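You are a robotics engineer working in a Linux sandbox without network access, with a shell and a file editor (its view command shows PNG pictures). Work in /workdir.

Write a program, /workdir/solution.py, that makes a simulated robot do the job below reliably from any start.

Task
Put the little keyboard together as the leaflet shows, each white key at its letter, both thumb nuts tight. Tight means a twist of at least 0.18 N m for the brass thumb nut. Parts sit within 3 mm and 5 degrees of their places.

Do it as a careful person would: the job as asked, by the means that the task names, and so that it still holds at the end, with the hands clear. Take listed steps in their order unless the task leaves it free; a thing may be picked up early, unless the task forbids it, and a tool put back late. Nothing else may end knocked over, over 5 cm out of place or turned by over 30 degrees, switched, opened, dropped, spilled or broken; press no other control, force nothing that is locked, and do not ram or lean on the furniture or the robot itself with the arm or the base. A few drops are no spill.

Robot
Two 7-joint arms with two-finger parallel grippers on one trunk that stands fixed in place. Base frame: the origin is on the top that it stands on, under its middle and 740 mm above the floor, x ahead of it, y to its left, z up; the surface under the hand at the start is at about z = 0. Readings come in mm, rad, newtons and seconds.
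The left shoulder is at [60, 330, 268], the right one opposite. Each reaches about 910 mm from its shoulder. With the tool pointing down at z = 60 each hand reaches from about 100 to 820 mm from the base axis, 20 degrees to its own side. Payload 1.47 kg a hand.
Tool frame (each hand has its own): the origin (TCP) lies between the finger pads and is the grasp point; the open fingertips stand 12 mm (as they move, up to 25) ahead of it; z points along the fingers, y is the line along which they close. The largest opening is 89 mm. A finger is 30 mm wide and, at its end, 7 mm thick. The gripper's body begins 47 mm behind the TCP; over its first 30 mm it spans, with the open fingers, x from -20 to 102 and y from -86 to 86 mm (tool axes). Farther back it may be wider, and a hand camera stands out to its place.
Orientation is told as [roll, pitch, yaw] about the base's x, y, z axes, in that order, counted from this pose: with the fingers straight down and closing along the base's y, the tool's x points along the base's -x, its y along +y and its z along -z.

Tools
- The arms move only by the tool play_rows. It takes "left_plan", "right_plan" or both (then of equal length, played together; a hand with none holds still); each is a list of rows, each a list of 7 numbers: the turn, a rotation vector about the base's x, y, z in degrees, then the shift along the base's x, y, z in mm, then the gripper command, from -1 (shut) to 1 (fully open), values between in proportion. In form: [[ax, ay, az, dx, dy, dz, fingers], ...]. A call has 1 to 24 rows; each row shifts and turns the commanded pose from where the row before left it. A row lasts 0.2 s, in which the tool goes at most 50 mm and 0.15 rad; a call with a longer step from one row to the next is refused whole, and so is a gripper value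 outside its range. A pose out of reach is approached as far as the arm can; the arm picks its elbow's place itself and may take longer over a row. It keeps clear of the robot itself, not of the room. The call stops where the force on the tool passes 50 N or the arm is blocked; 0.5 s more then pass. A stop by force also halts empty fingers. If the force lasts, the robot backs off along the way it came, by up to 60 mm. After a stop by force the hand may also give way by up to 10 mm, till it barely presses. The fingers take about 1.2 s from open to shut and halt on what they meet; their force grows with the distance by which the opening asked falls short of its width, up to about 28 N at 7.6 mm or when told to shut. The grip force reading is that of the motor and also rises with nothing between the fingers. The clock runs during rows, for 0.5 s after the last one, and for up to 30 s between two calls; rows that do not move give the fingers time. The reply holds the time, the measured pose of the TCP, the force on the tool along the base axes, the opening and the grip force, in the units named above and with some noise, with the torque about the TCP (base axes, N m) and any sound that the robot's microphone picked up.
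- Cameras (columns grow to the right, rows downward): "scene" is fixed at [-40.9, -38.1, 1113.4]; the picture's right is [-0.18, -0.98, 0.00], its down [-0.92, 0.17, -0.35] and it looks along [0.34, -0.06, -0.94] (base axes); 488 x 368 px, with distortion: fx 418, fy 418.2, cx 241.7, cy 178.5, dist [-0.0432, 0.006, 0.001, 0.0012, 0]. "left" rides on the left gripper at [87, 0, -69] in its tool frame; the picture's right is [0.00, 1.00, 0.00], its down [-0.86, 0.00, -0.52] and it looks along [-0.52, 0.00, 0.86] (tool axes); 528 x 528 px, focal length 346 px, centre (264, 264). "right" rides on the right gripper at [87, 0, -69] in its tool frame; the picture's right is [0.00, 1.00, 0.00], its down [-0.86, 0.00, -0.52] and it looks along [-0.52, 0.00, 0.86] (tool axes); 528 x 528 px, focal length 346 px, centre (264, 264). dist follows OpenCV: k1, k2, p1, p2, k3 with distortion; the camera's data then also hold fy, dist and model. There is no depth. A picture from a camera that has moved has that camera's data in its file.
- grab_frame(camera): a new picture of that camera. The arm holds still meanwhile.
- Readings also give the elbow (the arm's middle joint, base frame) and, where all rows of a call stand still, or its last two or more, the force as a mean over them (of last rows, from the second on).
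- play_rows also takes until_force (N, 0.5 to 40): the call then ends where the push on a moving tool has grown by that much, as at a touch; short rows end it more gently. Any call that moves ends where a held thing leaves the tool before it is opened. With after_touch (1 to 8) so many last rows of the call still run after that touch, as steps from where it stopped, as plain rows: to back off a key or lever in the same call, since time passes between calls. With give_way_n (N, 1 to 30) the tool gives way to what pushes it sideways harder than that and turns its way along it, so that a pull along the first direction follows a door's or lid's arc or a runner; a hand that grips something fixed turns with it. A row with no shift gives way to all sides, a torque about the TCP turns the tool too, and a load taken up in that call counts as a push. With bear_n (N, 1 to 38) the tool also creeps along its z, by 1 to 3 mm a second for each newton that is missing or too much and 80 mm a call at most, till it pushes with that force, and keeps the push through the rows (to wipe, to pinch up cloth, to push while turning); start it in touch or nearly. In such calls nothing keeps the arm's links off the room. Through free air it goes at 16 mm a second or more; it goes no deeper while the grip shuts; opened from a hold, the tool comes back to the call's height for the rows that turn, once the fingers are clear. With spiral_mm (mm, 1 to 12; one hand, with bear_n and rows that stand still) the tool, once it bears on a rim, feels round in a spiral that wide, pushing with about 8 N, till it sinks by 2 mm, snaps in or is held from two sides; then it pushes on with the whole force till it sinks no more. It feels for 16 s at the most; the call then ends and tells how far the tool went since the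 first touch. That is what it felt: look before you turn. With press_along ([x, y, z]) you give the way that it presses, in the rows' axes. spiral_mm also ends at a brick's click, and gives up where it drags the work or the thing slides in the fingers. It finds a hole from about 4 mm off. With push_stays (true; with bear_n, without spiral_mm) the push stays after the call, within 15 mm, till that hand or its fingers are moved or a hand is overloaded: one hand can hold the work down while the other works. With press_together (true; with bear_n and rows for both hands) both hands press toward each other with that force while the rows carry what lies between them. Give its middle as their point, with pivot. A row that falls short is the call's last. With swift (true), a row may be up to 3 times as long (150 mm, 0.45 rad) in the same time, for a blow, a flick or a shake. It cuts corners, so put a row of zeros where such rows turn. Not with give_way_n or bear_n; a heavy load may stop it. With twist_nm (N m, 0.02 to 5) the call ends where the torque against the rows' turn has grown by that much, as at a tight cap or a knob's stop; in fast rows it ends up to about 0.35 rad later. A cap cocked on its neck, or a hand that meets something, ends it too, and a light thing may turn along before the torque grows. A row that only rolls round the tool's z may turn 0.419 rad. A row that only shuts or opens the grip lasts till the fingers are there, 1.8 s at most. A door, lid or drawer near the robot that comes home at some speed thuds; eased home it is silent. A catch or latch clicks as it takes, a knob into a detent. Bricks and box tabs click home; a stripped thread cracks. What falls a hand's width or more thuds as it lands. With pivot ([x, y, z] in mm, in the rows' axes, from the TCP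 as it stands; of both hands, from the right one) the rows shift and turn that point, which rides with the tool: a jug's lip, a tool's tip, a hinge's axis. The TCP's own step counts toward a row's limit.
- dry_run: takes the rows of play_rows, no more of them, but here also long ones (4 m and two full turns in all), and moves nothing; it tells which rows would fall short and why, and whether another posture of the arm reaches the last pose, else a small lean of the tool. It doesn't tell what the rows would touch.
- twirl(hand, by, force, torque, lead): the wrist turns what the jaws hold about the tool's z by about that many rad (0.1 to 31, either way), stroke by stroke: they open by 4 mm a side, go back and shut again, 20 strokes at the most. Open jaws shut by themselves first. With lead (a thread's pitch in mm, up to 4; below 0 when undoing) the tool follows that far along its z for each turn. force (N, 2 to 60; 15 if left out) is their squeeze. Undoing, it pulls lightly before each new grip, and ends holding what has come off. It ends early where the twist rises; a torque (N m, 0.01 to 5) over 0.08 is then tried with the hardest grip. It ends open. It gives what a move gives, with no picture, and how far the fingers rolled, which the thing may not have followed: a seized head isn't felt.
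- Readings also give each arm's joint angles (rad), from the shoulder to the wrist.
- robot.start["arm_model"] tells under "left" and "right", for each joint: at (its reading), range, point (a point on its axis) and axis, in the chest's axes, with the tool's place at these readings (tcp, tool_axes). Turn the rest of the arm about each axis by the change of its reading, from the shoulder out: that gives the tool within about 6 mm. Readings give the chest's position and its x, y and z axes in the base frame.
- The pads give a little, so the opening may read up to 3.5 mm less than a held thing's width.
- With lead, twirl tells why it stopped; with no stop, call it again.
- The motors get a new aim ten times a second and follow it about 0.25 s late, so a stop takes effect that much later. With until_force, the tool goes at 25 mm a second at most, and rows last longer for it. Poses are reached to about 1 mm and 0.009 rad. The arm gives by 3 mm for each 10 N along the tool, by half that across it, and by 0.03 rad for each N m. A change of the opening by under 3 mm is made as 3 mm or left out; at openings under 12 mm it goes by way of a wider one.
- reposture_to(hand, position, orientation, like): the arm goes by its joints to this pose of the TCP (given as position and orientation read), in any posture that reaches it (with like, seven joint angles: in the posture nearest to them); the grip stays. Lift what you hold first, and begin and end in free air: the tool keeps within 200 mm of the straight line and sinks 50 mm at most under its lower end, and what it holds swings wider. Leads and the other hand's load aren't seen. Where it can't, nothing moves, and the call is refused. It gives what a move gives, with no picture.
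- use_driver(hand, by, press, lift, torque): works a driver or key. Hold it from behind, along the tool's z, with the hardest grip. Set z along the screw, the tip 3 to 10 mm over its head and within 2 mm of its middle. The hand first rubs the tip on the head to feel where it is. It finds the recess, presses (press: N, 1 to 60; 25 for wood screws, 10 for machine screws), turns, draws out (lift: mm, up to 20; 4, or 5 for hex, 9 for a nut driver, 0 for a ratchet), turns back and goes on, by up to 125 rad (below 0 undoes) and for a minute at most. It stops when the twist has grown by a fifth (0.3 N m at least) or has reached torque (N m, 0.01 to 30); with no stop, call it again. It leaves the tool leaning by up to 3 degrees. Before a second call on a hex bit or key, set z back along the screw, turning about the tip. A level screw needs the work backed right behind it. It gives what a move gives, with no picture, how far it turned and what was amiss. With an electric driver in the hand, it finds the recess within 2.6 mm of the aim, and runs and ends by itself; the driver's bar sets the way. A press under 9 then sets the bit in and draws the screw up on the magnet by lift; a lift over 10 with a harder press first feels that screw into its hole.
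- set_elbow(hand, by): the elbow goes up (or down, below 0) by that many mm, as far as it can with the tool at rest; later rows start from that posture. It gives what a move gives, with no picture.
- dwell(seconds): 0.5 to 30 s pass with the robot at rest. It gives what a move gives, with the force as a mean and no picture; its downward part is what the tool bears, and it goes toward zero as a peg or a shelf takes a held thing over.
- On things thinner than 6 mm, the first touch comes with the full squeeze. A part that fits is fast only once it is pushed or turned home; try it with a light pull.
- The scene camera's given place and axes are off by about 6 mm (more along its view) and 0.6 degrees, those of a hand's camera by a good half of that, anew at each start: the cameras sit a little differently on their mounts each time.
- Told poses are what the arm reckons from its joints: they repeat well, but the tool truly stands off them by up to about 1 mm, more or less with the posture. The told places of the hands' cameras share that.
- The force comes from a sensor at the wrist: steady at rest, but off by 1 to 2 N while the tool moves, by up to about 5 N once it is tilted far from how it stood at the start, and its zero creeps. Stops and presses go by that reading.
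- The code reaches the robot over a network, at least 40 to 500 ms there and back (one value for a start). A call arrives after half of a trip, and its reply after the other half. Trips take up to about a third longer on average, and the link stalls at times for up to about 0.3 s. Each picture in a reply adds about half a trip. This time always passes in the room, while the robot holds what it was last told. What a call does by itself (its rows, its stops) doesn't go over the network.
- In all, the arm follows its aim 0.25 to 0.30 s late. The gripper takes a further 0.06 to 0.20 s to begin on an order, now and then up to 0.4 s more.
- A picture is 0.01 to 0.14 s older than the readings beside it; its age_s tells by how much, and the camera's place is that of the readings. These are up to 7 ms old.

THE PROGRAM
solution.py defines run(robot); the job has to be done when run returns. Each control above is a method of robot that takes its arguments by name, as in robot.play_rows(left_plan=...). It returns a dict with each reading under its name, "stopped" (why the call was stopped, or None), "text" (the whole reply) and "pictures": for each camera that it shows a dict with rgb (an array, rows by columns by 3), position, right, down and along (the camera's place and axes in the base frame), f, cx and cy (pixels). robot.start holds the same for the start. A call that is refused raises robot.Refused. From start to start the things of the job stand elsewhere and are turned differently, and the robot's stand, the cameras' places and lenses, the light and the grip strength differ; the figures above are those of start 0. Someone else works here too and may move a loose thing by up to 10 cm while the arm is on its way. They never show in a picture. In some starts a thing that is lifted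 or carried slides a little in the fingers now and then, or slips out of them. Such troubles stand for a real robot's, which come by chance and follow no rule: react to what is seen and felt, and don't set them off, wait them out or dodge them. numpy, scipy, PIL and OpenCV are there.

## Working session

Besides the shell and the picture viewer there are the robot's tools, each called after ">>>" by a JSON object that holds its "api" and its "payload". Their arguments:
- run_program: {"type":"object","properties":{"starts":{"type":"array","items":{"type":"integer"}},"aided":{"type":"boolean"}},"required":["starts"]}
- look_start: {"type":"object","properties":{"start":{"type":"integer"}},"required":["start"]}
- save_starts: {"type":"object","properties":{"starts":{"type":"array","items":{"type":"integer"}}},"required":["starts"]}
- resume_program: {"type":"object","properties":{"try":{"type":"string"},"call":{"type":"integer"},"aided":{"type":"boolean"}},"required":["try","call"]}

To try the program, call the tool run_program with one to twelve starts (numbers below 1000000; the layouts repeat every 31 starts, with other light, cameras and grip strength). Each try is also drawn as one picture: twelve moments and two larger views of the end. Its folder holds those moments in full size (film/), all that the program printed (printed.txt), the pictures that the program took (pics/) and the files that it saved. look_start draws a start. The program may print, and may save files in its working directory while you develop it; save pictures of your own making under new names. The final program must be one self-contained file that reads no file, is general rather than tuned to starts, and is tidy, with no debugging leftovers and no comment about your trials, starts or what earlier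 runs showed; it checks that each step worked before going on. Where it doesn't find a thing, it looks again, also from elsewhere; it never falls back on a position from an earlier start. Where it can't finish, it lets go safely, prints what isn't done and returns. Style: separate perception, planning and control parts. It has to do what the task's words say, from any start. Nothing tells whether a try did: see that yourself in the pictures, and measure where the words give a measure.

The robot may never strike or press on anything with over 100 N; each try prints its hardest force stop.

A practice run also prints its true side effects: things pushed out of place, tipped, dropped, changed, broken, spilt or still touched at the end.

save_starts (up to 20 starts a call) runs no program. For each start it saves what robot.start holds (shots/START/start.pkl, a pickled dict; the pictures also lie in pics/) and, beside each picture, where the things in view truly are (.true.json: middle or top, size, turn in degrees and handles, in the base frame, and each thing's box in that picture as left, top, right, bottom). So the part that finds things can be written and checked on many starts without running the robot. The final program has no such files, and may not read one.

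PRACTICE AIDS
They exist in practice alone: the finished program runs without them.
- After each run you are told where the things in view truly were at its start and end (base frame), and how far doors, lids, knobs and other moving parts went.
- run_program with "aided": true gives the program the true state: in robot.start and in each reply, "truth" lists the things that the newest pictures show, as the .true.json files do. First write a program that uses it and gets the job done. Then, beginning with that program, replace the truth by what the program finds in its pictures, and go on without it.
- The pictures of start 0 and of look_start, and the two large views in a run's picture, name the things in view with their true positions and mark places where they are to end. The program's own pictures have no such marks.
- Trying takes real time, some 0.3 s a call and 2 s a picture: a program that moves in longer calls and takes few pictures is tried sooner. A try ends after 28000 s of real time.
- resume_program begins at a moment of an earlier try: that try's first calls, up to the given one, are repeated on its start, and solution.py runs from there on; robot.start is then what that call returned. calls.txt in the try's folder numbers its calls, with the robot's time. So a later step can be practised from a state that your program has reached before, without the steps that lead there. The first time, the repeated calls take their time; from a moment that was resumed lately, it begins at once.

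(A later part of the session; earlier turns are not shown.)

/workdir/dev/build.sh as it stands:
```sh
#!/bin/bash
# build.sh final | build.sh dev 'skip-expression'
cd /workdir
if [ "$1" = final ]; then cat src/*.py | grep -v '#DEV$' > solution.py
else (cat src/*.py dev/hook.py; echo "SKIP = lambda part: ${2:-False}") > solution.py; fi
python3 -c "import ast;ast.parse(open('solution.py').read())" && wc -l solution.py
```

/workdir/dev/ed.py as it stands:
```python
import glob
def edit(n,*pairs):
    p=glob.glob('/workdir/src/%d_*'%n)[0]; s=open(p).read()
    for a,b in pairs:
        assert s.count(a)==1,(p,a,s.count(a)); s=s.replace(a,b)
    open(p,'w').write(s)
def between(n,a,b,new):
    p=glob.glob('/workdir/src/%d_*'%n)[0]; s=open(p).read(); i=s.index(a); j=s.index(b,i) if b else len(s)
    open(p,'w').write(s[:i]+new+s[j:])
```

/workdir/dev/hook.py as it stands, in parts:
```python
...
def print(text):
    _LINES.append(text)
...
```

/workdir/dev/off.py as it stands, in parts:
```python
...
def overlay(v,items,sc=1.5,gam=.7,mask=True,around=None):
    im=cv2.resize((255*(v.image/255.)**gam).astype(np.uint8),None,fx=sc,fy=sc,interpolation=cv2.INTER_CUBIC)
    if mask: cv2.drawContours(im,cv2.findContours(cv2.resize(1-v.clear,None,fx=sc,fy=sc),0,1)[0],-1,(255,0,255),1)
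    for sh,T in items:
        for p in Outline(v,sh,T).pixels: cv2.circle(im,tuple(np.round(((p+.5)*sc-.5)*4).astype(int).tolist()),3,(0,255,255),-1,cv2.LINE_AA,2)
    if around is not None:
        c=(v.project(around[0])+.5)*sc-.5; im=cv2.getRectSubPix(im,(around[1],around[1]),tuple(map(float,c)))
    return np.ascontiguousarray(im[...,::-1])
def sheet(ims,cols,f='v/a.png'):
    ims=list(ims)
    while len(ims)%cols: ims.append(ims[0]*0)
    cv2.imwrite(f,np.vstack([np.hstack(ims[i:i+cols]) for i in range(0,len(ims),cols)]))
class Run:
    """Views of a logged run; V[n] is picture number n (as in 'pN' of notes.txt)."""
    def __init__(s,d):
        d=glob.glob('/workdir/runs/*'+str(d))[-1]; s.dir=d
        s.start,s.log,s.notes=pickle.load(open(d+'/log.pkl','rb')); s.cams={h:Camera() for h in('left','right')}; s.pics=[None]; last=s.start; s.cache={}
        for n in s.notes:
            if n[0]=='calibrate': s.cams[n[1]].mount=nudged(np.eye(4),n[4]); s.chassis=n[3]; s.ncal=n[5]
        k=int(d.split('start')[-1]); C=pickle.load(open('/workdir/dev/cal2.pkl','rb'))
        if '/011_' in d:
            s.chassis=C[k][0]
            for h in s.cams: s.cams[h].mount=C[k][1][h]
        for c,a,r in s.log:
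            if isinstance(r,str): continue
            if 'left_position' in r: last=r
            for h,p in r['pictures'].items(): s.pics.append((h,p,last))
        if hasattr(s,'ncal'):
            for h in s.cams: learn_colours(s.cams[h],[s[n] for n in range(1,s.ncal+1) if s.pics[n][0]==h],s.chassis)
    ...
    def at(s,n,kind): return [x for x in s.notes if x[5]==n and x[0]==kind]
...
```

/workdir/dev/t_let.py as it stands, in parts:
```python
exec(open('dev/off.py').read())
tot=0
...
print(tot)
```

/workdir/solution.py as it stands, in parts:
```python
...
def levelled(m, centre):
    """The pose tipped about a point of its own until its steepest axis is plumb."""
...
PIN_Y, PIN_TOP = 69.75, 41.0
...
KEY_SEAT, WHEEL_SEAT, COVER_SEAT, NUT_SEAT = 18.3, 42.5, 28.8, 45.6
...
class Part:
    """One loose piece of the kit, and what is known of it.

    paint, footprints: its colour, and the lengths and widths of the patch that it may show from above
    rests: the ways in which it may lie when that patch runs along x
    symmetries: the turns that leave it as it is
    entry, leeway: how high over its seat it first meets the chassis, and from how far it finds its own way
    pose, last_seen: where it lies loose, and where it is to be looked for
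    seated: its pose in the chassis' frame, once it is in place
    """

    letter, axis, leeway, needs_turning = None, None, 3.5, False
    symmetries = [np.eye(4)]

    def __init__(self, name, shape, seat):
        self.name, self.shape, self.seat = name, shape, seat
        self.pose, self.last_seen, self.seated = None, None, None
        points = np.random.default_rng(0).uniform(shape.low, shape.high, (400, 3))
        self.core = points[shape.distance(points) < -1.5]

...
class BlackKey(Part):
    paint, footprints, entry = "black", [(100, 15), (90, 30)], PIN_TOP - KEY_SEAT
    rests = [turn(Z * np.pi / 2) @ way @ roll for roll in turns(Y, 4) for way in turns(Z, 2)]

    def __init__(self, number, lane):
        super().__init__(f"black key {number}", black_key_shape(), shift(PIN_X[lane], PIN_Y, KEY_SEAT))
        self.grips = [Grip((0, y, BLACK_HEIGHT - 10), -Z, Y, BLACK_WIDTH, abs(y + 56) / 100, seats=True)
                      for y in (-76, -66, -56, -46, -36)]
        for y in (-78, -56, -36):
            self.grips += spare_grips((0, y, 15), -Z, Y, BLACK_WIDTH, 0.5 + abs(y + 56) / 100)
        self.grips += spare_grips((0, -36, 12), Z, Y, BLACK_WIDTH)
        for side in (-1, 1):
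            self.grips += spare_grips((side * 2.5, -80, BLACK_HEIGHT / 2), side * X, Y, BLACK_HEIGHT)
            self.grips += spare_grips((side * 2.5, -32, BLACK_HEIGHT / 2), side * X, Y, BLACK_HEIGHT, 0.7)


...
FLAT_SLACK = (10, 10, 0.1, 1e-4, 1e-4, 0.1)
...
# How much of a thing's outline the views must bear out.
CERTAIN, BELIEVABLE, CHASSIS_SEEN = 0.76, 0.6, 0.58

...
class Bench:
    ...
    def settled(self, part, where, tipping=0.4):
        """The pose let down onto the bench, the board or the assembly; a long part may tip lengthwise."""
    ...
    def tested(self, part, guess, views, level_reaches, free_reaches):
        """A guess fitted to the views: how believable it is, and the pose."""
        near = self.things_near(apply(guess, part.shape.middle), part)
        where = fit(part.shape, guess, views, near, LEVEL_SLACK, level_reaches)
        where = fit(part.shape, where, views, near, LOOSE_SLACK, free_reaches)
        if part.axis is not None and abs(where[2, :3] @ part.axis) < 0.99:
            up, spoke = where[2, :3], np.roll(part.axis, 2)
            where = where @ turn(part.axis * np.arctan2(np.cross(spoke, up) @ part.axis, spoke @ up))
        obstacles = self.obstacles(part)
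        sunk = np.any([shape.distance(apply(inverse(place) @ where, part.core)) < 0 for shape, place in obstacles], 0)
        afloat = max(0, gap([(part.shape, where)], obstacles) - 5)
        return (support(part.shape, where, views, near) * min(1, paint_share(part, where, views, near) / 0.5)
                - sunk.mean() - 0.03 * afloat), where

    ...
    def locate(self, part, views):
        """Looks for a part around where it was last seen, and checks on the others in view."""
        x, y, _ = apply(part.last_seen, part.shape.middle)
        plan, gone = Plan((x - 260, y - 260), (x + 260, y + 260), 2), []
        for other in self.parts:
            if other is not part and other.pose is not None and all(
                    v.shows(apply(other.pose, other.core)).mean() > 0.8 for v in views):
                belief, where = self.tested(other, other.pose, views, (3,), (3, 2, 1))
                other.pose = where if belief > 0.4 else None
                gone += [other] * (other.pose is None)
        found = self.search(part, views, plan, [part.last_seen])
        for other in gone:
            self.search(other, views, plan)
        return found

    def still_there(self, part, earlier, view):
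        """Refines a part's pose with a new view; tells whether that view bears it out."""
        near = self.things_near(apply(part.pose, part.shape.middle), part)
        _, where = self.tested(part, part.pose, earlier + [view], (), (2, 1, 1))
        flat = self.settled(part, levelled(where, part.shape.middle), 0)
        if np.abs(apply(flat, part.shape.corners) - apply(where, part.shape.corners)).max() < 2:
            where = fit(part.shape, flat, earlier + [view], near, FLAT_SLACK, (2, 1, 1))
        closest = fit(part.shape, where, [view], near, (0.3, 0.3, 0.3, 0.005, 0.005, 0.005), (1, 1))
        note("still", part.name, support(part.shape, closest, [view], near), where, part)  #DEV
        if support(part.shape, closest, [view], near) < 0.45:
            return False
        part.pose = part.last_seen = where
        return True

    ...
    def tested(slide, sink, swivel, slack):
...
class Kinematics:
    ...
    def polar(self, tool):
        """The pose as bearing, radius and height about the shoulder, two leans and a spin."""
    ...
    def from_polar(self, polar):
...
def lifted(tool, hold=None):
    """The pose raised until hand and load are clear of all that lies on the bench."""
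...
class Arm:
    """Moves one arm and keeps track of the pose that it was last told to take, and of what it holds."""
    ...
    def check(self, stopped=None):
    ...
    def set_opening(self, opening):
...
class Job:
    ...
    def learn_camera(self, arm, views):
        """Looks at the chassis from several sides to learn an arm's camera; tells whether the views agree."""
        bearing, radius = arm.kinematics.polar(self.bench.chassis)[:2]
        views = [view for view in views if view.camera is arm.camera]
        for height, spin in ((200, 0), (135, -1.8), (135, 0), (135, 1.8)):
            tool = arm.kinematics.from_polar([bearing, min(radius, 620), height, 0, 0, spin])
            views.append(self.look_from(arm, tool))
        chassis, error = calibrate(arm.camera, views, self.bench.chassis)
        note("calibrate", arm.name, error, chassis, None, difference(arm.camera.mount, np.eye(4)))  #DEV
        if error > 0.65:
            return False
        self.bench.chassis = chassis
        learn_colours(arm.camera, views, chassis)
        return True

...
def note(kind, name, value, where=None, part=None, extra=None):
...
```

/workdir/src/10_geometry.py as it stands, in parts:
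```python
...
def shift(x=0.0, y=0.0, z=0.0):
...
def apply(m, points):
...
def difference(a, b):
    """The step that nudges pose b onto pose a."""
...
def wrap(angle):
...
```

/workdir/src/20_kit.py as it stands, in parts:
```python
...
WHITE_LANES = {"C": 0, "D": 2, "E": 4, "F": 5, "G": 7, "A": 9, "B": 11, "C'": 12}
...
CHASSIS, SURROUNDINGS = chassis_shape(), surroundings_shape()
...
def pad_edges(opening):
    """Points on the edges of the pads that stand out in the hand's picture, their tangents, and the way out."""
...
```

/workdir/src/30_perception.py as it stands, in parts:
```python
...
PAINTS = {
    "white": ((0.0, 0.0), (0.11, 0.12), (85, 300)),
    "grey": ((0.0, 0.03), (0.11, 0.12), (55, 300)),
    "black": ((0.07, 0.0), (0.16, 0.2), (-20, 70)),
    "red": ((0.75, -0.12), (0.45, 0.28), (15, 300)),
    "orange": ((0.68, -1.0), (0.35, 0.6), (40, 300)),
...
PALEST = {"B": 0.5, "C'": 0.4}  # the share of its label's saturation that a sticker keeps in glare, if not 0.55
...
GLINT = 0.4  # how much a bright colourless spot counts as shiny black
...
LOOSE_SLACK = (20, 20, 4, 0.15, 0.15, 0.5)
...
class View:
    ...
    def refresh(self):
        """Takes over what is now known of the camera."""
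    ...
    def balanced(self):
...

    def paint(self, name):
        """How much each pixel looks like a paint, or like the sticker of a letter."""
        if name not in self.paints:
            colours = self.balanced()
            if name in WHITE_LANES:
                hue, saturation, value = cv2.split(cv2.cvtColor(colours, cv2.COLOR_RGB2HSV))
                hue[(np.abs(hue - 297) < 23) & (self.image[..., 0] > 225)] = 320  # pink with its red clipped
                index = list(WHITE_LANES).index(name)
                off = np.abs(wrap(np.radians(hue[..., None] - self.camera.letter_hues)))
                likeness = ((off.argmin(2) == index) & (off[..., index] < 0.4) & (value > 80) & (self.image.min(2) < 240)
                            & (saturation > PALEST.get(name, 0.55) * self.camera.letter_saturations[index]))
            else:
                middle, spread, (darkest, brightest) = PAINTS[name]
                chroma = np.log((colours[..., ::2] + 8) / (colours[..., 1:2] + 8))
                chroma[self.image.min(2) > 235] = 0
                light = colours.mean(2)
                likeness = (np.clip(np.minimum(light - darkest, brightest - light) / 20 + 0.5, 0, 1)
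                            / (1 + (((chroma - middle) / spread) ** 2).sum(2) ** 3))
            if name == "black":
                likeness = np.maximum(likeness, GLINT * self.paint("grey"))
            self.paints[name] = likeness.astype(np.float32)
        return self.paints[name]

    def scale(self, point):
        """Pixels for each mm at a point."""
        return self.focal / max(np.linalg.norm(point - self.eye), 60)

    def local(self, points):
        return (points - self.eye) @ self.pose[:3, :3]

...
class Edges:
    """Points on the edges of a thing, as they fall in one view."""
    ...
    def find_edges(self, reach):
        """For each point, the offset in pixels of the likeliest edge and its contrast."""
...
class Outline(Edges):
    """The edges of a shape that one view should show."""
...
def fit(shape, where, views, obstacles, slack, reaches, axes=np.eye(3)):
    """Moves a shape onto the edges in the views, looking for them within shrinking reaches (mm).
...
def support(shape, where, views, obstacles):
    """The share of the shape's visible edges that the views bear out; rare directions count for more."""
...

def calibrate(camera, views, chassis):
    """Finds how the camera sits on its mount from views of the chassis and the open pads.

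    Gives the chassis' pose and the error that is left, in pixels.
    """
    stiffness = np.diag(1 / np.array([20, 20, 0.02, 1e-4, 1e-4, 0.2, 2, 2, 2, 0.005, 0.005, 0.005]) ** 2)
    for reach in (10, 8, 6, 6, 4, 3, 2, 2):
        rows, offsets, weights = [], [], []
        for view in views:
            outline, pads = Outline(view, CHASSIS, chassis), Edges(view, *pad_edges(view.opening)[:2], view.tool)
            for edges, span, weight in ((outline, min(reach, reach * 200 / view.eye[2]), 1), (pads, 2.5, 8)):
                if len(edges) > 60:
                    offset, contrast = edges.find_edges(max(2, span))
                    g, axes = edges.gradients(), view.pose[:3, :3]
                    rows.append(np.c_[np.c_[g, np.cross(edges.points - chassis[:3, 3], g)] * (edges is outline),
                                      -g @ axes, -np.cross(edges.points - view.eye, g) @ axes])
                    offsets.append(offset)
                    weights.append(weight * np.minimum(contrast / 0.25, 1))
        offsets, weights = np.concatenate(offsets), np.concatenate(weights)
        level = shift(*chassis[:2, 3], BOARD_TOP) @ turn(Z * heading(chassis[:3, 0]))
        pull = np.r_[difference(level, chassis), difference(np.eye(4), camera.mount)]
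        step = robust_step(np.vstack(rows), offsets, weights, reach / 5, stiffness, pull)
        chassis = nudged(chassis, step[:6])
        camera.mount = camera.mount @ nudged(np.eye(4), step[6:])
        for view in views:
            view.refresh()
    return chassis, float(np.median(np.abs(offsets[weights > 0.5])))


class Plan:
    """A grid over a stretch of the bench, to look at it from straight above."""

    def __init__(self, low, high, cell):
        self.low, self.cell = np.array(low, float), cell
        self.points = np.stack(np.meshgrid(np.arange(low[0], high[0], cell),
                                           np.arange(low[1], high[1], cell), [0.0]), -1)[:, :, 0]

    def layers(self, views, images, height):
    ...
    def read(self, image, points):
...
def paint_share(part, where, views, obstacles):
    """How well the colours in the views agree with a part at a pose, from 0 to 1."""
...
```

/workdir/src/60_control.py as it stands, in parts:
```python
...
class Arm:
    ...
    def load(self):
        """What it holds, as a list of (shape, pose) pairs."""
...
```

```bash
cd /workdir; cat > /tmp/t.py <<'EOF'
import pickle,numpy as np,cv2
np.set_printoptions(suppress=True,linewidth=200,precision=2)
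o=pickle.load(open('dev/let.pkl','rb'))
hsv=lambda c:cv2.cvtColor(np.float32([[c]]),cv2.COLOR_RGB2HSV)[0,0]
for l,t in (("B",205),("C'",243)):
  seen=set()
  for x in o:
    if x[1]==l and x[3][0]>t and (x[0],x[9]>380) not in seen: seen.add((x[0],x[9]>380)); print(l,x[0],x[2],x[3].round(),x[4].round(),x[5],'bal',hsv(x[3]*x[5])[:2],'raw',hsv(x[3])[:2],x[6][6:].round(),x[7][6:])
EOF
python3 /tmp/t.py
```

```text
B 160 55 [230. 164. 240.] [254. 254. 255.] [1.02 1.   1.11] bal [281.01   0.39] raw [292.11   0.32] [286. 329.] [0.44 0.3 ]
B 165 62 [217. 157. 231.] [255. 255. 255.] [1.   1.   1.04] bal [283.17   0.34] raw [288.74   0.32] [284. 327.] [0.42 0.28]
B 178 58 [212. 139. 242.] [255. 255. 255.] [1.01 1.   1.06] bal [278.12   0.46] raw [282.6    0.43] [282. 334.] [0.45 0.36]
B 178 2 [207. 145. 234.] [255. 255. 255.] [1.01 1.   1.06] bal [277.33   0.42] raw [282.22   0.38] [282. 334.] [0.45 0.36]
B 187 59 [210. 145. 211.] [245. 243. 222.] [1.01 1.   1.13] bal [282.52   0.39] raw [298.78   0.31] [284. 327.] [0.41 0.27]
B 187 7 [219. 161. 218.] [255. 255. 236.] [1.01 1.   1.13] bal [282.34   0.35] raw [301.76   0.27] [284. 327.] [0.41 0.27]
B 190 61 [224. 158. 224.] [255. 255. 255.] [0.98 1.   1.05] bal [287.3    0.33] raw [299.85   0.3 ] [288. 330.] [0.41 0.28]
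B 190 7 [209. 144. 209.] [249. 241. 228.] [0.98 1.   1.05] bal [287.73   0.35] raw [299.71   0.31] [288. 330.] [0.41 0.28]
B 196 67 [225. 162. 232.] [255. 255. 255.] [0.98 1.   1.09] bal [278.92   0.36] raw [293.4   0.3] [279. 324.] [0.46 0.31]
B 196 5 [226. 161. 235.] [254. 254. 248.] [0.98 1.   1.09] bal [279.04   0.37] raw [292.98   0.32] [279. 324.] [0.46 0.31]
B 204 63 [213. 133. 203.] [255. 243. 216.] [0.88 1.   1.19] bal [270.31   0.45] raw [307.8    0.37] [279. 334.] [0.47 0.37]
B 214 6 [206. 152. 213.] [233. 229. 221.] [1.   1.   1.02] bal [290.27   0.3 ] raw [292.81   0.28] [285. 331.] [0.42 0.3 ]
C' 160 62 [255. 223. 241.] [255. 255. 255.] [1.02 1.   1.11] bal [288.52   0.17] raw [326.31   0.12] [286. 329.] [0.44 0.3 ]
C' 160 3 [252. 208. 223.] [255. 255. 243.] [1.02 1.   1.11] bal [310.06   0.19] raw [339.01   0.17] [286. 329.] [0.44 0.3 ]
C' 165 3 [245. 195. 217.] [243. 239. 232.] [1.   1.   1.04] bal [322.82   0.2 ] raw [333.43   0.2 ] [284. 327.] [0.42 0.28]
C' 187 66 [250. 199. 209.] [247. 246. 225.] [1.01 1.   1.13] bal [318.27   0.21] raw [348.88   0.2 ] [284. 327.] [0.41 0.27]
C' 187 7 [251. 205. 211.] [255. 255. 233.] [1.01 1.   1.13] bal [317.64   0.19] raw [352.1    0.18] [284. 327.] [0.41 0.27]
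C' 190 68 [247. 190. 208.] [242. 233. 220.] [0.98 1.   1.05] bal [326.45   0.21] raw [340.84   0.23] [288. 330.] [0.41 0.28]
C' 190 7 [247. 188. 205.] [241. 232. 217.] [0.98 1.   1.05] bal [329.15   0.22] raw [342.53   0.24] [288. 330.] [0.41 0.28]
C' 191 3 [247. 172. 199.] [243. 240. 225.] [0.98 1.   1.08] bal [323.98   0.29] raw [338.36   0.3 ] [277. 333.] [0.48 0.38]
C' 196 74 [250. 198. 216.] [254. 254. 253.] [0.98 1.   1.09] bal [313.25   0.2 ] raw [339.04   0.21] [279. 324.] [0.46 0.31]
C' 196 5 [249. 209. 225.] [255. 255. 244.] [0.98 1.   1.09] bal [299.98   0.15] raw [336.33   0.16] [279. 324.] [0.46 0.31]
C' 204 73 [253. 172. 190.] [254. 237. 210.] [0.88 1.   1.19] bal [297.23   0.23] raw [347.08   0.32] [279. 334.] [0.47 0.37]
C' 204 75 [249. 173. 183.] [254. 234. 205.] [0.88 1.   1.19] bal [303.19   0.21] raw [352.35   0.31] [279. 334.] [0.47 0.37]
C' 214 65 [251. 192. 219.] [244. 240. 231.] [1.   1.   1.02] bal [328.89   0.24] raw [332.54   0.23] [285. 331.] [0.42 0.3 ]
```

```bash
cd /workdir; cat > /tmp/e.py <<'EOF'
import sys; sys.path.insert(0,'/workdir/dev')
from ed import *
between(30,'    def paint(self, name):','    def scale(self, point):','''    def paint(self, name):
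        """How much each pixel looks like a paint, or like the sticker of a letter."""
        if name not in self.paints:
            likeness = self.like_sticker(name) if name in WHITE_LANES else self.like_paint(name)
            if name == "black":
                likeness = np.maximum(likeness, GLINT * self.paint("grey"))
            self.paints[name] = likeness.astype(np.float32)
        return self.paints[name]

    def like_paint(self, name):
        middle, spread, (darkest, brightest) = PAINTS[name]
        colours = self.balanced()
        chroma = np.log((colours[..., ::2] + 8) / (colours[..., 1:2] + 8))
        chroma[self.image.min(2) > 235] = 0
        light = colours.mean(2)
        return (np.clip(np.minimum(light - darkest, brightest - light) / 20 + 0.5, 0, 1)
                / (1 + (((chroma - middle) / spread) ** 2).sum(2) ** 3))

    def like_sticker(self, letter):
        """Goes by the nearest hue on the chassis' label; pink whose red is clipped would come out violet."""
        hue, saturation, value = cv2.split(cv2.cvtColor(self.balanced(), cv2.COLOR_RGB2HSV))
        red, green, blue = cv2.split(cv2.GaussianBlur(self.image, (0, 0), 0.8))
        hue[(hue > 270) & (hue < 320) & (red > 225) & (red - blue > (red - green) / 3)] = 320
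        index = list(WHITE_LANES).index(letter)
        off = np.abs(wrap(np.radians(hue[..., None] - self.camera.letter_hues)))
        return ((off.argmin(2) == index) & (off[..., index] < 0.4) & (value > 80) & (self.image.min(2) < 240)
                & (saturation > PALEST.get(letter, 0.55) * self.camera.letter_saturations[index]))

''')
EOF
python3 /tmp/e.py
(python3 dev/t_let.py 012 > /tmp/a.txt 2>&1 & python3 dev/t_let.py 013 > /tmp/b.txt 2>&1; wait); cat /tmp/a.txt /tmp/b.txt
cat > dev/t15.py <<'EOF'
exec(open('dev/off.py').read())
import collections
S=collections.defaultdict(list)
for d in sorted(sum((glob.glob('runs/%s_*'%a) for a in sys.argv[1:]),[])):
    s=d.split('start')[-1]; R=Run('start'+s); last={}
    for x in R.notes:
        if x[0]=='search': last[x[1]]=x
        if x[0]=='still' and x[2]>.5:
            y=last[x[1]]; p=PART[x[1]]; S[p.paint].append((round(float(paint_share(p,y[3],[R[y[5]-1],R[y[5]]],[])),2),round(float(y[2]),2),s,y[5]))
for k,v in S.items(): print(k,len(v),'share',sorted(v)[:4],'belief',sorted(v,key=lambda t:t[1])[:3])
EOF
python3 dev/t15.py 012 013
```

```text
343
196 D 5 419 0.54 E 0.30
207 C' 7 423 0.39 C 0.00
461
white 190 share [(0.72, 0.9, '204', 63), (0.72, 0.95, '201', 35), (0.78, 0.93, '167', 43), (0.79, 0.95, '160', 14)] belief [(0.87, 0.77, '187', 17), (0.88, 0.8, '207', 24), (0.86, 0.8, '211', 48)]
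black 117 share [(0.6, 0.89, '160', 150), (0.61, 0.81, '178', 83), (0.61, 0.82, '178', 94), (0.65, 0.86, '214', 76)] belief [(0.91, 0.7, '160', 124), (0.98, 0.71, '159', 124), (0.86, 0.72, '160', 179)]
orange 21 share [(0.7, 0.75, '187', 114), (0.8, 0.87, '190', 117), (0.85, 0.82, '211', 111), (0.9, 0.83, '196', 125)] belief [(0.7, 0.75, '187', 114), (0.98, 0.77, '207', 123), (0.98, 0.8, '196', 121)]
grey 19 share [(0.7, 0.83, '160', 204), (0.84, 0.78, '167', 130), (0.9, 0.84, '209', 139), (0.91, 0.76, '198', 118)] belief [(0.98, 0.73, '185', 128), (1.0, 0.75, '187', 121), (0.91, 0.76, '198', 118)]
red 20 share [(0.95, 0.88, '190', 139), (0.97, 0.91, '214', 138), (0.97, 0.97, '169', 145), (0.98, 0.85, '160', 213)] belief [(0.99, 0.82, '207', 139), (0.98, 0.85, '160', 213), (1.0, 0.86, '198', 131)]
brass 33 share [(0.81, 0.78, '160', 237), (0.87, 0.81, '214', 152), (0.88, 0.87, '196', 152), (0.89, 0.84, '190', 150)] belief [(0.93, 0.61, '207', 146), (0.94, 0.68, '207', 153), (0.92, 0.69, '187', 137)]
```

```bash
cd /workdir; grep "nut\|calib" runs/013_start207/notes.txt | cut -c1-150 | head -32; cat > /tmp/t.py <<'EOF'
exec(open('dev/off.py').read())
R=Run(207); p=PART['thumb nut 1']
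w=R.at(146,'search')[0][3]; w2=R.at(153,'search')[0][3]
sheet([overlay(R[n],[(p.shape,x)],4,around=(x[:3,3],330)) for n,x in ((145,w),(146,w),(147,w),(152,w2),(153,w2),(154,w2))],3)
EOF
python3 /tmp/t.py
```

```text
  #27 p11 calibrate right 0.34 [445.0, 149.6, 11.0] yaw -90.0 tilt 0.0 d [-1.7, -3.1, -0.3] [3, 3, 2]
  #36 p15 calibrate left 0.55 [444.0, 149.5, 10.9] yaw -89.9 tilt 0.0 d [0.2, -0.8, -2.0] [-6, 0, 2]
  #36 p15 search thumb nut 1 0.90 [296.1, -86.7, 18.8] yaw -22.4 tilt 4.8
  #36 p15 search thumb nut 2 0.73 [281.2, -27.2, 20.1] yaw -19.1 tilt 5.6
  #36 p15 search thumb nut 2 0.73 [281.2, -27.2, 20.1] yaw -19.1 tilt 5.6
  #499 p146 search thumb nut 1 0.61 [295.8, -83.9, 18.6] yaw 12.3 tilt 12.3
  #503 p147 still thumb nut 1 0.67 [295.7, -83.8, 17.2] yaw 8.6 tilt 9.2
  #505 p147 grasp thumb nut 1 25.60 [296.1, -87.7, 39.4] yaw -81.3 tilt 170.8
  #509 p148 inhand thumb nut 1 0.76 [514.0, 223.3, 107.0] yaw 89.7 tilt 6.4 d [0.9, -0.1, 1.1] [2, 110, 0]
  #511 p149 inhand thumb nut 1 0.85 [514.0, 222.3, 83.9] yaw 89.9 tilt 0.1 d [-0.1, 0.0, 0.0] [2, 0, 0]
  #514 p149 down thumb nut 1 0.00 [515.0, 222.3, 91.2] yaw 0.1 tilt 173.8 d [-3.3, -1.4, 3.8] [6, -3, -1]
  #515 p150 inhand thumb nut 1 0.77 [511.5, 222.4, 67.7] yaw 89.9 tilt 2.7 d [-0.7, 0.0, -0.3] [1, -51, 0]
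  #525 p151 sits thumb nut 1 0.81 [513.7, 222.0, 63.8] yaw -89.9 tilt 0.4 d [0.3, -0.3, -0.1] [5, 5, 0]
  #529 p153 search thumb nut 2 0.68 [281.0, -25.1, 19.4] yaw -34.6 tilt 6.7
  #533 p154 still thumb nut 2 0.77 [280.6, -24.8, 17.5] yaw -33.9 tilt 3.9
  #535 p154 grasp thumb nut 2 25.90 [280.7, -27.2, 40.4] yaw -64.4 tilt 176.1
  #539 p155 inhand thumb nut 2 0.70 [514.7, 8.8, 107.5] yaw 0.1 tilt 0.3 d [0.1, 0.0, 0.0] [-1, 0, 0]
  #541 p156 inhand thumb nut 2 0.65 [512.8, 9.0, 84.5] yaw 0.0 tilt 0.4 d [-0.2, 0.0, 0.0] [-2, 0, 0]
  #544 p156 down thumb nut 2 0.00 [513.5, 8.8, 91.9] yaw -30.3 tilt 179.6 d [-1.1, 0.5, 5.1] [3, 0, -5]
  #545 p157 inhand thumb nut 2 0.68 [513.2, 8.8, 68.5] yaw -0.4 tilt 0.2 d [0.7, 0.0, 0.0] [-1, 0, 0]
  #555 p158 sits thumb nut 2 0.78 [514.0, 8.2, 63.8] yaw -89.9 tilt 0.3 d [0.1, -0.3, 0.0] [-2, 5, 0]
  #559 p160 sits thumb nut 1 0.69 [512.9, 221.6, 63.8] yaw -90.0 tilt 0.2 d [0.4, -0.3, 0.0] [2, 2, 0]
  #559 p160 sits thumb nut 2 0.68 [513.2, 8.1, 63.9] yaw -90.0 tilt 0.1 d [-0.1, 0.0, 0.1] [1, -1, 0]
```

View /workdir/v/a.png

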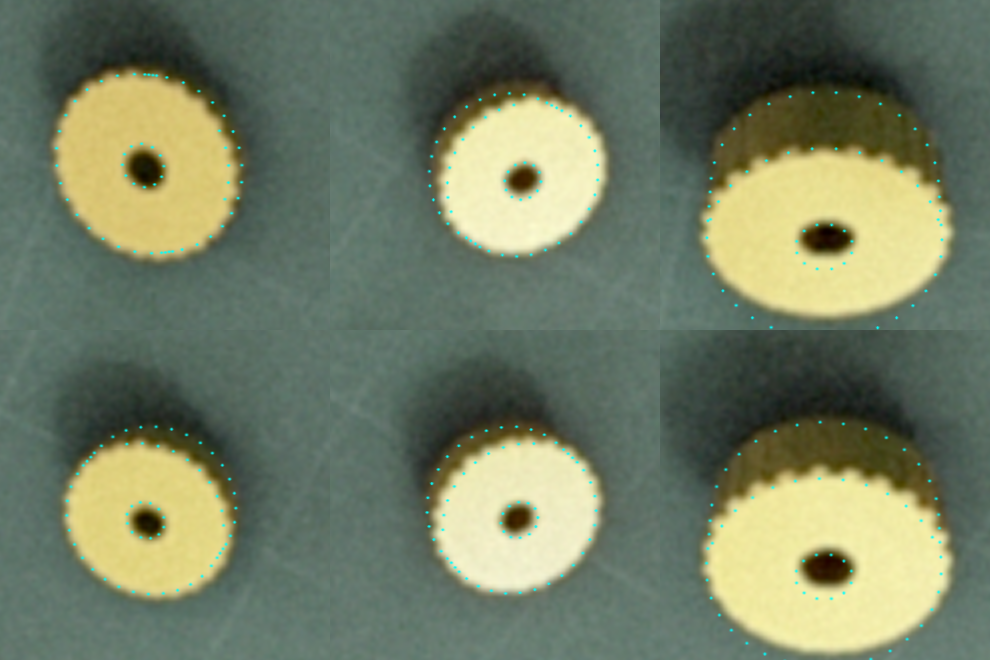

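```bash
cd /workdir; cat > /tmp/t.py <<'EOF'
exec(open('dev/off.py').read())
for s,h in ((207,'left'),(207,'right'),(198,'right'),(211,'left'),(204,'left')):
    R=Run(s); V=[R[n] for n in range(1,R.ncal+1) if R[n].hand==h]; c=R.cams[h]; ch=R.chassis
    print(s,h,(difference(c.mount,np.eye(4))*[1,1,1,1e3,1e3,1e3]).round(1),ch[:3,3].round(1),V[0].focal)
    for i in range(3):
        ch,e=calibrate(c,V,ch); print('   ',(difference(c.mount,np.eye(4))*[1,1,1,1e3,1e3,1e3]).round(1),ch[:3,3].round(1),round(e,2))
    for v in V:
        o=Outline(v,CHASSIS,ch)
        if len(o)>200:
            w=fit(CHASSIS,ch,[v],(),(10,10,10,.1,.1,.1),(3,2,1,1)); off,con=Outline(v,CHASSIS,w).find_edges(2)
            pe=Edges(v,*pad_edges(v.opening)[:2],v.tool); po,pc=pe.find_edges(3)
            print('      p%d z%d'%(v.n,v.eye[2]),(difference(w,ch)*[1,1,1,1e3,1e3,1e3]).round(1),'res %.2f'%np.median(np.abs(off[con>.12])),'pads',[round(float(np.median(po[a:b])),1) for a,b in((0,16),(16,32),(32,50),(50,68))],R.pics[v.n][1].get('age_s'))
EOF
python3 /tmp/t.py
```

```text
207 left [ 0.2 -0.8 -2.  -5.7 -0.4  1.7] [444.  149.5  10.9] 345.7
    [ 0.2 -0.8 -2.  -5.7 -0.4  1.7] [444.  149.5  10.9] 0.55
    [ 0.2 -0.8 -2.  -5.7 -0.4  1.7] [444.  149.5  10.9] 0.55
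    [ 0.2 -0.8 -2.  -5.7 -0.4  1.7] [444.  149.5  10.9] 0.55
      p1 z422 [  0.1  -0.8  -0.3 -15.7   3.   -0.5] res 0.46 pads [0.0, -0.3, -0.2, -0.2] 0.072
      p2 z422 [-0.5  0.4  0.9  5.9 12.1  0.3] res 0.42 pads [0.0, -0.1, 0.1, -0.0] 0.071
      p6 z422 [-0.5 -0.3  0.2  2.   9.8 -3.4] res 0.43 pads [0.2, 0.0, 0.1, 0.0] 0.068
      p12 z270 [-0.5  1.2 -1.6  1.7  5.4  1.8] res 0.42 pads [-0.1, -0.3, 0.0, -0.2] 0.087
      p13 z205 [ 0.1  0.3 -1.4  4.4  4.9  0.4] res 0.31 pads [0.1, 0.8, 0.0, 0.5] 0.066
      p14 z206 [-0.6  0.6 -1.5  3.1  3.8  0.7] res 0.39 pads [-0.5, -0.2, -0.5, 0.0] 0.071
      p15 z205 [-0.5  0.  -1.3  6.2  2.8 -0.9] res 0.38 pads [0.3, -0.0, 0.1, 0.4] 0.087
207 right [-1.7 -3.1 -0.3  3.4  2.6  1.9] [444.  149.5  10.9] 345.7
    [-1.7 -3.1 -0.3  3.4  2.6  1.9] [445.  149.6  11. ] 0.34
    [-1.7 -3.1 -0.3  3.4  2.6  1.9] [445.  149.6  11. ] 0.34
    [-1.7 -3.1 -0.3  3.4  2.6  1.9] [445.  149.6  11. ] 0.34
      p3 z420 [-0.2 -0.7 -0.  -4.5  0.3 -0.2] res 0.31 pads [-0.1, -0.2, 0.1, 0.1] 0.096
      p4 z420 [-0.5 -1.3  0.5  2.1 -1.3  0.2] res 0.08 pads [-0.2, -0.4, 0.1, 0.2] 0.089
      p8 z267 [ 0.1  0.1  0.1 -1.6  1.   0.1] res 0.17 pads [-0.2, -0.3, 0.0, 0.1] 0.071
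      p9 z202 [ 0.3  0.  -0.1 -2.7  2.4  0.5] res 0.19 pads [-0.3, -0.2, 0.0, 0.2] 0.08
      p10 z203 [-0.2  0.3  0.3 -2.   1.   0.7] res 0.19 pads [-0.2, -0.2, 0.1, 0.1] 0.076
      p11 z203 [-0.1 -0.1  0.1  1.3 -0.5  1.1] res 0.23 pads [-0.2, -0.4, 0.1, 0.0] 0.078
198 right [-3.3  2.  -0.3  2.1 -1.8  5. ] [ 395.4 -100.3   11. ] 345.7
    [-3.3  2.  -0.3  2.1 -1.8  5. ] [395.2 -99.8  11.1] 0.45
    [-3.3  2.  -0.3  2.1 -1.8  5. ] [395.2 -99.8  11.1] 0.45
    [-3.3  2.  -0.3  2.1 -1.8  5. ] [395.2 -99.8  11.1] 0.45
      p3 z419 [-0.1  0.1  1.3 -2.5  3.4  0.5] res 0.43 pads [-0.0, 0.2, 0.2, -0.0] 0.045
      p4 z419 [  0.1  -1.    1.5 -10.4  -0.6  -0.6] res 0.40 pads [-0.2, 0.0, -0.0, 0.1] 0.053
      p5 z420 [ 0.1 -1.5  0.7 -5.1 -4.1 -0.5] res 0.39 pads [-0.2, -0.1, 0.0, -0.1] 0.043
      p8 z270 [ 0.2  0.2  0.7 -2.3 -1.4  0.7] res 0.40 pads [0.1, 0.3, 0.2, 0.2] 0.028
      p9 z205 [ 0.4  0.1  0.8 -1.4 -1.6  1. ] res 0.34 pads [-0.1, 0.1, -0.0, -0.2] 0.044
      p10 z205 [ 0.   0.2  0.8 -0.5 -0.3  0.8] res 0.34 pads [-0.1, 0.3, 0.1, 0.3] 0.027
      p11 z205 [-0.3 -0.1  1.   2.8 -1.8  1.1] res 0.27 pads [-0.3, -0.4, -0.5, -0.2] 0.053
211 left [ 1.1 -0.6  6.6  2.9 -1.7  7.2] [ 479.5 -157.    11. ] 345.7
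    [ 1.1 -0.6  6.6  2.9 -1.7  7.2] [ 479.5 -157.    11. ] 0.44
    [ 1.1 -0.6  6.6  2.9 -1.8  7.2] [ 479.5 -157.    11. ] 0.44
    [ 1.1 -0.6  6.6  2.9 -1.7  7.2] [ 479.5 -157.    11. ] 0.44
      p1 z413 [ 0.6  1.4 -0.1  6.8 -6.9  1.3] res 0.37 pads [0.0, -0.0, 0.1, -0.2] 0.024
      p12 z263 [ 0.2 -0.1  0.2 -0.5 -4.4 -1.7] res 0.34 pads [-0.1, -0.1, -0.0, 0.0] 0.047
      p13 z198 [ 0.1  0.1 -0.2 -3.3  1.2 -0.9] res 0.31 pads [0.1, 0.6, 0.2, -0.0] 0.025
      p14 z198 [-0.4  0.1  0.1 -0.8 -4.8 -1.4] res 0.26 pads [-0.4, 0.1, -0.0, -0.1] 0.036
      p15 z198 [ 0.  -0.3  0.   5.1  0.9 -0.4] res 0.30 pads [-0.0, 0.8, 0.1, 0.7] 0.028
204 left [-0.8 -0.9  0.8  3.1 -1.3  7.1] [443.  133.7  11. ] 345.7
    [-0.8 -0.9  0.8  3.1 -1.3  7.1] [443.  133.7  11. ] 0.42
    [-0.8 -0.9  0.8  3.1 -1.3  7.1] [443.  133.7  11. ] 0.42
    [-0.8 -0.9  0.8  3.1 -1.3  7.1] [443.  133.7  11. ] 0.42
      p1 z420 [ 0.  -0.7  0.6 -0.1  0.2 -0.8] res 0.38 pads [-0.4, -0.3, 0.2, -0.1] 0.115
      p2 z419 [0.3 0.6 0.6 2.8 1.1 1.6] res 0.39 pads [-0.3, -0.2, 0.3, -0.0] 0.094
      p6 z419 [-0.  -0.3  1.6  6.2 -1.9  0.5] res 0.41 pads [-0.1, -0.3, 0.3, -0.1] 0.101
      p12 z268 [-0.   0.1  0.6 -3.4 -1.4  1.6] res 0.29 pads [-0.3, -0.3, 0.3, -0.1] 0.106
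      p13 z203 [ 0.2 -0.  -0.1 -2.3  0.5  0.1] res 0.31 pads [-0.1, 0.0, 0.1, 0.1] 0.119
      p14 z203 [ 0.   0.1  0.3 -3.6 -0.8 -0.3] res 0.24 pads [-0.4, -0.2, -0.0, 0.0] 0.098
      p15 z203 [-0.4 -0.4  0.2  0.7 -1.7 -0.6] res 0.29 pads [-0.3, 0.4, 0.1, 1.0] 0.111
```

```bash
cd /workdir; cat > /tmp/t.py <<'EOF'
exec(open('dev/off.py').read())
import inspect
src=open('src/30_perception.py').read(); i=src.index('def calibrate'); j=src.index('class Plan:')
exec(src[i:j].replace('def calibrate','def cal2').replace('[20, 20, 0.02,','[20, 20, 1,'))
def score(R,h):
    o={}
    for x in R.notes:
        if x[0]=='still' and x[2]>.5 and R[x[5]].hand==h and R[x[5]-1].hand==h:
            p=PART[x[1]]; V=[R[x[5]-k] for k in range(3)]
            for v in V: v.refresh()
            w=fit(p.shape,x[3],V,(),LOOSE_SLACK,(3,2,1,1)); o[x[5]]=(support(p.shape,w,V,()),apply(w,p.shape.middle)[2]-p.shape.middle[2]-11 if w[2,2]>.995 and p.axis is not X else np.nan)
    return np.array(list(o.values())).reshape(-1,2)
for s in sys.argv[1:]:
  R=Run('start'+s)
  for h in ('left','right'):
    V=[R[n] for n in range(1,R.ncal+1) if R[n].hand==h]; c=R.cams[h]; a=score(R,h); m0=c.mount
    e0=[x[2] for x in R.notes if x[0]=='calibrate' and x[1]==h][-1]
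    ch,e=cal2(c,V,R.chassis); lift=11-ch[2,3]
    for n in range(1,len(R.pics)):
        if R.pics[n][0]==h: v=R[n]; v.told=shift(z=lift)@v.told; v.tool=shift(z=lift)@v.tool
    b=score(R,h)
    print(s,h[0],'lift %.1f'%lift,'dmount',(difference(c.mount,m0)*[1,1,1,1e3,1e3,1e3]).round(1),'err %.2f>%.2f'%(e0,e),'support %.3f>%.3f min %.2f>%.2f'%(a[:,0].mean(),b[:,0].mean(),a[:,0].min(),b[:,0].min()),'z %.1f>%.1f sd %.1f'%(np.nanmedian(a[:,1]),np.nanmedian(b[:,1]),np.nanmedian(np.abs(b[:,1]-np.nanmedian(b[:,1])))),flush=True)
EOF
(python3 /tmp/t.py 207 198 211 187 190 191 > /tmp/a.txt 2>&1 & python3 /tmp/t.py 209 195 196 201 214 169 > /tmp/b.txt 2>&1; wait); cat /tmp/a.txt /tmp/b.txt
```

```text
207 l lift 1.2 dmount [ 0.1 -0.1  0.   0.2 -0.7  1.1] err 0.55>0.51 support 0.783>0.789 min 0.66>0.68 z -0.8>0.3 sd 0.5
207 r lift 0.2 dmount [-0.1  0.   0.   0.3  0.3 -0.3] err 0.34>0.32 support 0.891>0.888 min 0.83>0.82 z 0.2>0.3 sd 0.1
198 l lift -0.2 dmount [-0.  -0.  -0.  -0.3  0.2 -0.2] err 0.36>0.35 support 0.894>0.895 min 0.85>0.85 z 0.8>0.7 sd 0.2
198 r lift -0.7 dmount [ 0.1 -0.  -0.  -0.6 -0.2  0.7] err 0.45>0.41 support 0.788>0.787 min 0.74>0.74 z 0.9>0.2 sd 0.3
211 l lift -0.1 dmount [-0.  -0.   0.  -0.1  0.  -0.1] err 0.44>0.44 support 0.845>0.845 min 0.79>0.79 z 0.8>0.8 sd 0.2
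211 r lift -0.3 dmount [ 0.   0.1 -0.   0.  -0.2  0.2] err 0.24>0.21 support 0.867>0.865 min 0.83>0.83 z 0.6>0.3 sd 0.2
187 l lift -0.6 dmount [-0.   0.1 -0.  -0.1  0.3 -0.1] err 0.40>0.37 support 0.838>0.838 min 0.73>0.73 z 0.7>0.2 sd 0.2
187 r lift -0.3 dmount [ 0.1 -0.  -0.  -0.4 -0.5  0.6] err 0.36>0.33 support 0.827>0.830 min 0.76>0.77 z 0.3>0.1 sd 0.1
190 l lift -0.5 dmount [-0.   0.  -0.  -0.   0.2 -0.3] err 0.27>0.24 support 0.926>0.927 min 0.84>0.85 z 0.7>0.3 sd 0.1
190 r lift -0.4 dmount [ 0.1 -0.  -0.  -0.6 -0.6  0.8] err 0.25>0.23 support 0.888>0.887 min 0.77>0.76 z 0.3>0.0 sd 0.3
191 l lift 0.1 dmount [ 0.   0.  -0.   0.1 -0.1  0.1] err 0.25>0.24 support 0.930>0.931 min 0.89>0.89 z 0.8>0.9 sd 0.1
191 r lift 0.3 dmount [-0.  -0.   0.  -0.   0.1 -0. ] err 0.29>0.29 support 0.872>0.870 min 0.73>0.73 z 0.3>0.6 sd 0.2
209 l lift -0.3 dmount [-0.1 -0.  -0.  -0.5  0.5 -0.5] err 0.30>0.29 support 0.916>0.919 min 0.89>0.89 z 1.1>0.8 sd 0.2
209 r lift -0.3 dmount [ 0.   0.  -0.  -0.  -0.2  0.3] err 0.32>0.31 support 0.878>0.879 min 0.82>0.83 z 0.4>0.1 sd 0.2
195 l lift 0.9 dmount [ 0.2 -0.1  0.   0.4 -1.5  1.3] err 0.30>0.22 support 0.948>0.951 min 0.94>0.94 z -0.1>0.8 sd 0.2
195 r lift 0.7 dmount [-0.2 -0.   0.   0.4  0.9 -0.7] err 0.33>0.28 support 0.854>0.855 min 0.80>0.80 z -0.2>0.4 sd 0.2
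196 l lift 0.0 dmount [ 0. -0.  0.  0. -0.  0.] err 0.27>0.27 support 0.909>0.909 min 0.86>0.86 z 0.2>0.2 sd 0.2
196 r lift -0.3 dmount [ 0.1 -0.  -0.  -0.4 -0.4  0.3] err 0.32>0.31 support 0.829>0.832 min 0.81>0.81 z 0.1>-0.1 sd 0.4
201 l lift 0.1 dmount [ 0.   0.  -0.   0.1 -0.3  0.1] err 0.32>0.33 support 0.915>0.913 min 0.88>0.88 z 0.7>0.8 sd 0.2
201 r lift -0.6 dmount [ 0.2 -0.  -0.  -0.6 -1.2  0.8] err 0.31>0.28 support 0.851>0.856 min 0.82>0.83 z 1.0>0.5 sd 0.2
214 l lift 0.7 dmount [-0.  -0.1  0.   0.1  0.1  0.1] err 0.36>0.30 support 0.881>0.881 min 0.80>0.81 z -0.1>0.5 sd 0.3
214 r lift 0.2 dmount [-0.1  0.   0.   0.3  0.3 -0.3] err 0.22>0.22 support 0.863>0.860 min 0.82>0.81 z -0.3>-0.1 sd 0.4
169 l lift -0.2 dmount [-0.  -0.  -0.  -0.2  0.2 -0.2] err 0.32>0.32 support 0.898>0.900 min 0.88>0.88 z 0.9>0.8 sd 0.2
169 r lift 0.3 dmount [-0.1 -0.   0.   0.2  0.4 -0.3] err 0.31>0.28 support 0.879>0.881 min 0.82>0.80 z 0.2>0.5 sd 0.4
```

```bash
cd /workdir; cat > /tmp/e.py <<'EOF'
import sys; sys.path.insert(0,'/workdir/dev')
from ed import *
edit(30,('CERTAIN, BELIEVABLE, CHASSIS_SEEN = 0.76, 0.6, 0.58','CERTAIN, BELIEVABLE, CHASSIS_SEEN = 0.74, 0.52, 0.55'),
('- sunk.mean() - 0.03 * afloat), where','- sunk.mean() - 0.03 * afloat - part.doubt), where'),
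('''        _, where = self.tested(part, part.pose, earlier + [view], (), (2, 1, 1))
        flat = self.settled(part, levelled(where, part.shape.middle), 0)
        if np.abs(apply(flat, part.shape.corners) - apply(where, part.shape.corners)).max() < 2:
            where = fit(part.shape, flat, earlier + [view], near, FLAT_SLACK, (2, 1, 1))
''','''        views = earlier + [view]
        _, where = self.tested(part, part.pose, views, (), (2, 1, 1))
        flat = self.settled(part, levelled(where, part.shape.middle), 0)
        apart = np.abs(apply(flat, part.shape.corners) - apply(where, part.shape.corners)).max()
        flat = fit(part.shape, flat, views, near, FLAT_SLACK, (2, 1, 1))
        loss = support(part.shape, where, views, near) - support(part.shape, flat, views, near)
        if apart < (5 if loss < 0.05 else 2):
            where = flat
'''),('belief > 0.4 else None\n                gone','belief > BELIEVABLE - 0.15 else None\n                gone'))
edit(20,('''    letter, axis, leeway, needs_turning = None, None, 3.5, False''','''    letter, axis, doubt, leeway, needs_turning = None, None, 0.0, 3.5, False'''),
('''    rests: the ways''','''    doubt: how easily shadows and other things pass for it
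    rests: the ways'''),
('''    paint, footprints, entry = "black", [(100, 15), (90, 30)], PIN_TOP - KEY_SEAT''','''    paint, footprints, doubt, entry = "black", [(100, 15), (90, 30)], 0.08, PIN_TOP - KEY_SEAT'''))
edit(70,('if error > 0.65:','if error > 0.72:'))
EOF
python3 /tmp/e.py
cat > dev/drop.py <<'EOF'

# ---- development only: let go of parts on purpose, to practise finding them again ----
DROPS = {}
_reposture, _mount, _init = Arm.reposture, Job.mount, Job.__init__
def _dropping(self, target):
    if self.hold and self.hold.part.name in DROPS:
        share, k = DROPS.pop(self.hold.part.name), self.kinematics
        _reposture(self, lifted(k.from_polar(k.polar(self.aim) * (1 - share) + k.polar(target) * share), self.hold))
        hold, self.hold = self.hold, None
        note("DROP", hold.part.name, share, self.tool @ hold.pose, hold.part)
        self.set_opening(hold.width + 20); self.set_opening(0); self.hold = hold
        self.check()
    _reposture(self, target)
def _going_on(self, part):
    try:
        _mount(self, part)
    except Setback as s:
        print("GAVE UP %s" % part.name); FAILED.append(part)
        if len(FAILED) > 0: raise
def _seeded(self, robot):
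    _init(self, robot)
    rng = np.random.default_rng(int(abs(sum(robot.start["left_position"]) * 10 + sum(robot.start["right_position"]) * 1000)))
    names = [p.name for p in self.bench.parts]
    DROPS.update(PLAN_DROPS(rng, names)); print("drops %s" % {k[-7:]: round(v, 1) for k, v in DROPS.items()})
FAILED = []
ATTEMPTS = 6
Arm.reposture, Job.mount, Job.__init__ = _dropping, _going_on, _seeded
EOF
dev/build.sh dev 'part.name in ("thumb nut 2",)'; cat dev/drop.py >> solution.py; cat >> solution.py <<'EOF'
def PLAN_DROPS(rng, names):
    chosen = [*rng.choice(8, 2, replace=False), 8 + rng.integers(5), 13 + rng.integers(2), 15, 16]
    return {names[i]: float(rng.uniform(0, 1)) for i in sorted(chosen)}
EOF
python3 -c "import ast;ast.parse(open('solution.py').read())"
```

```text
2041 solution.py
```

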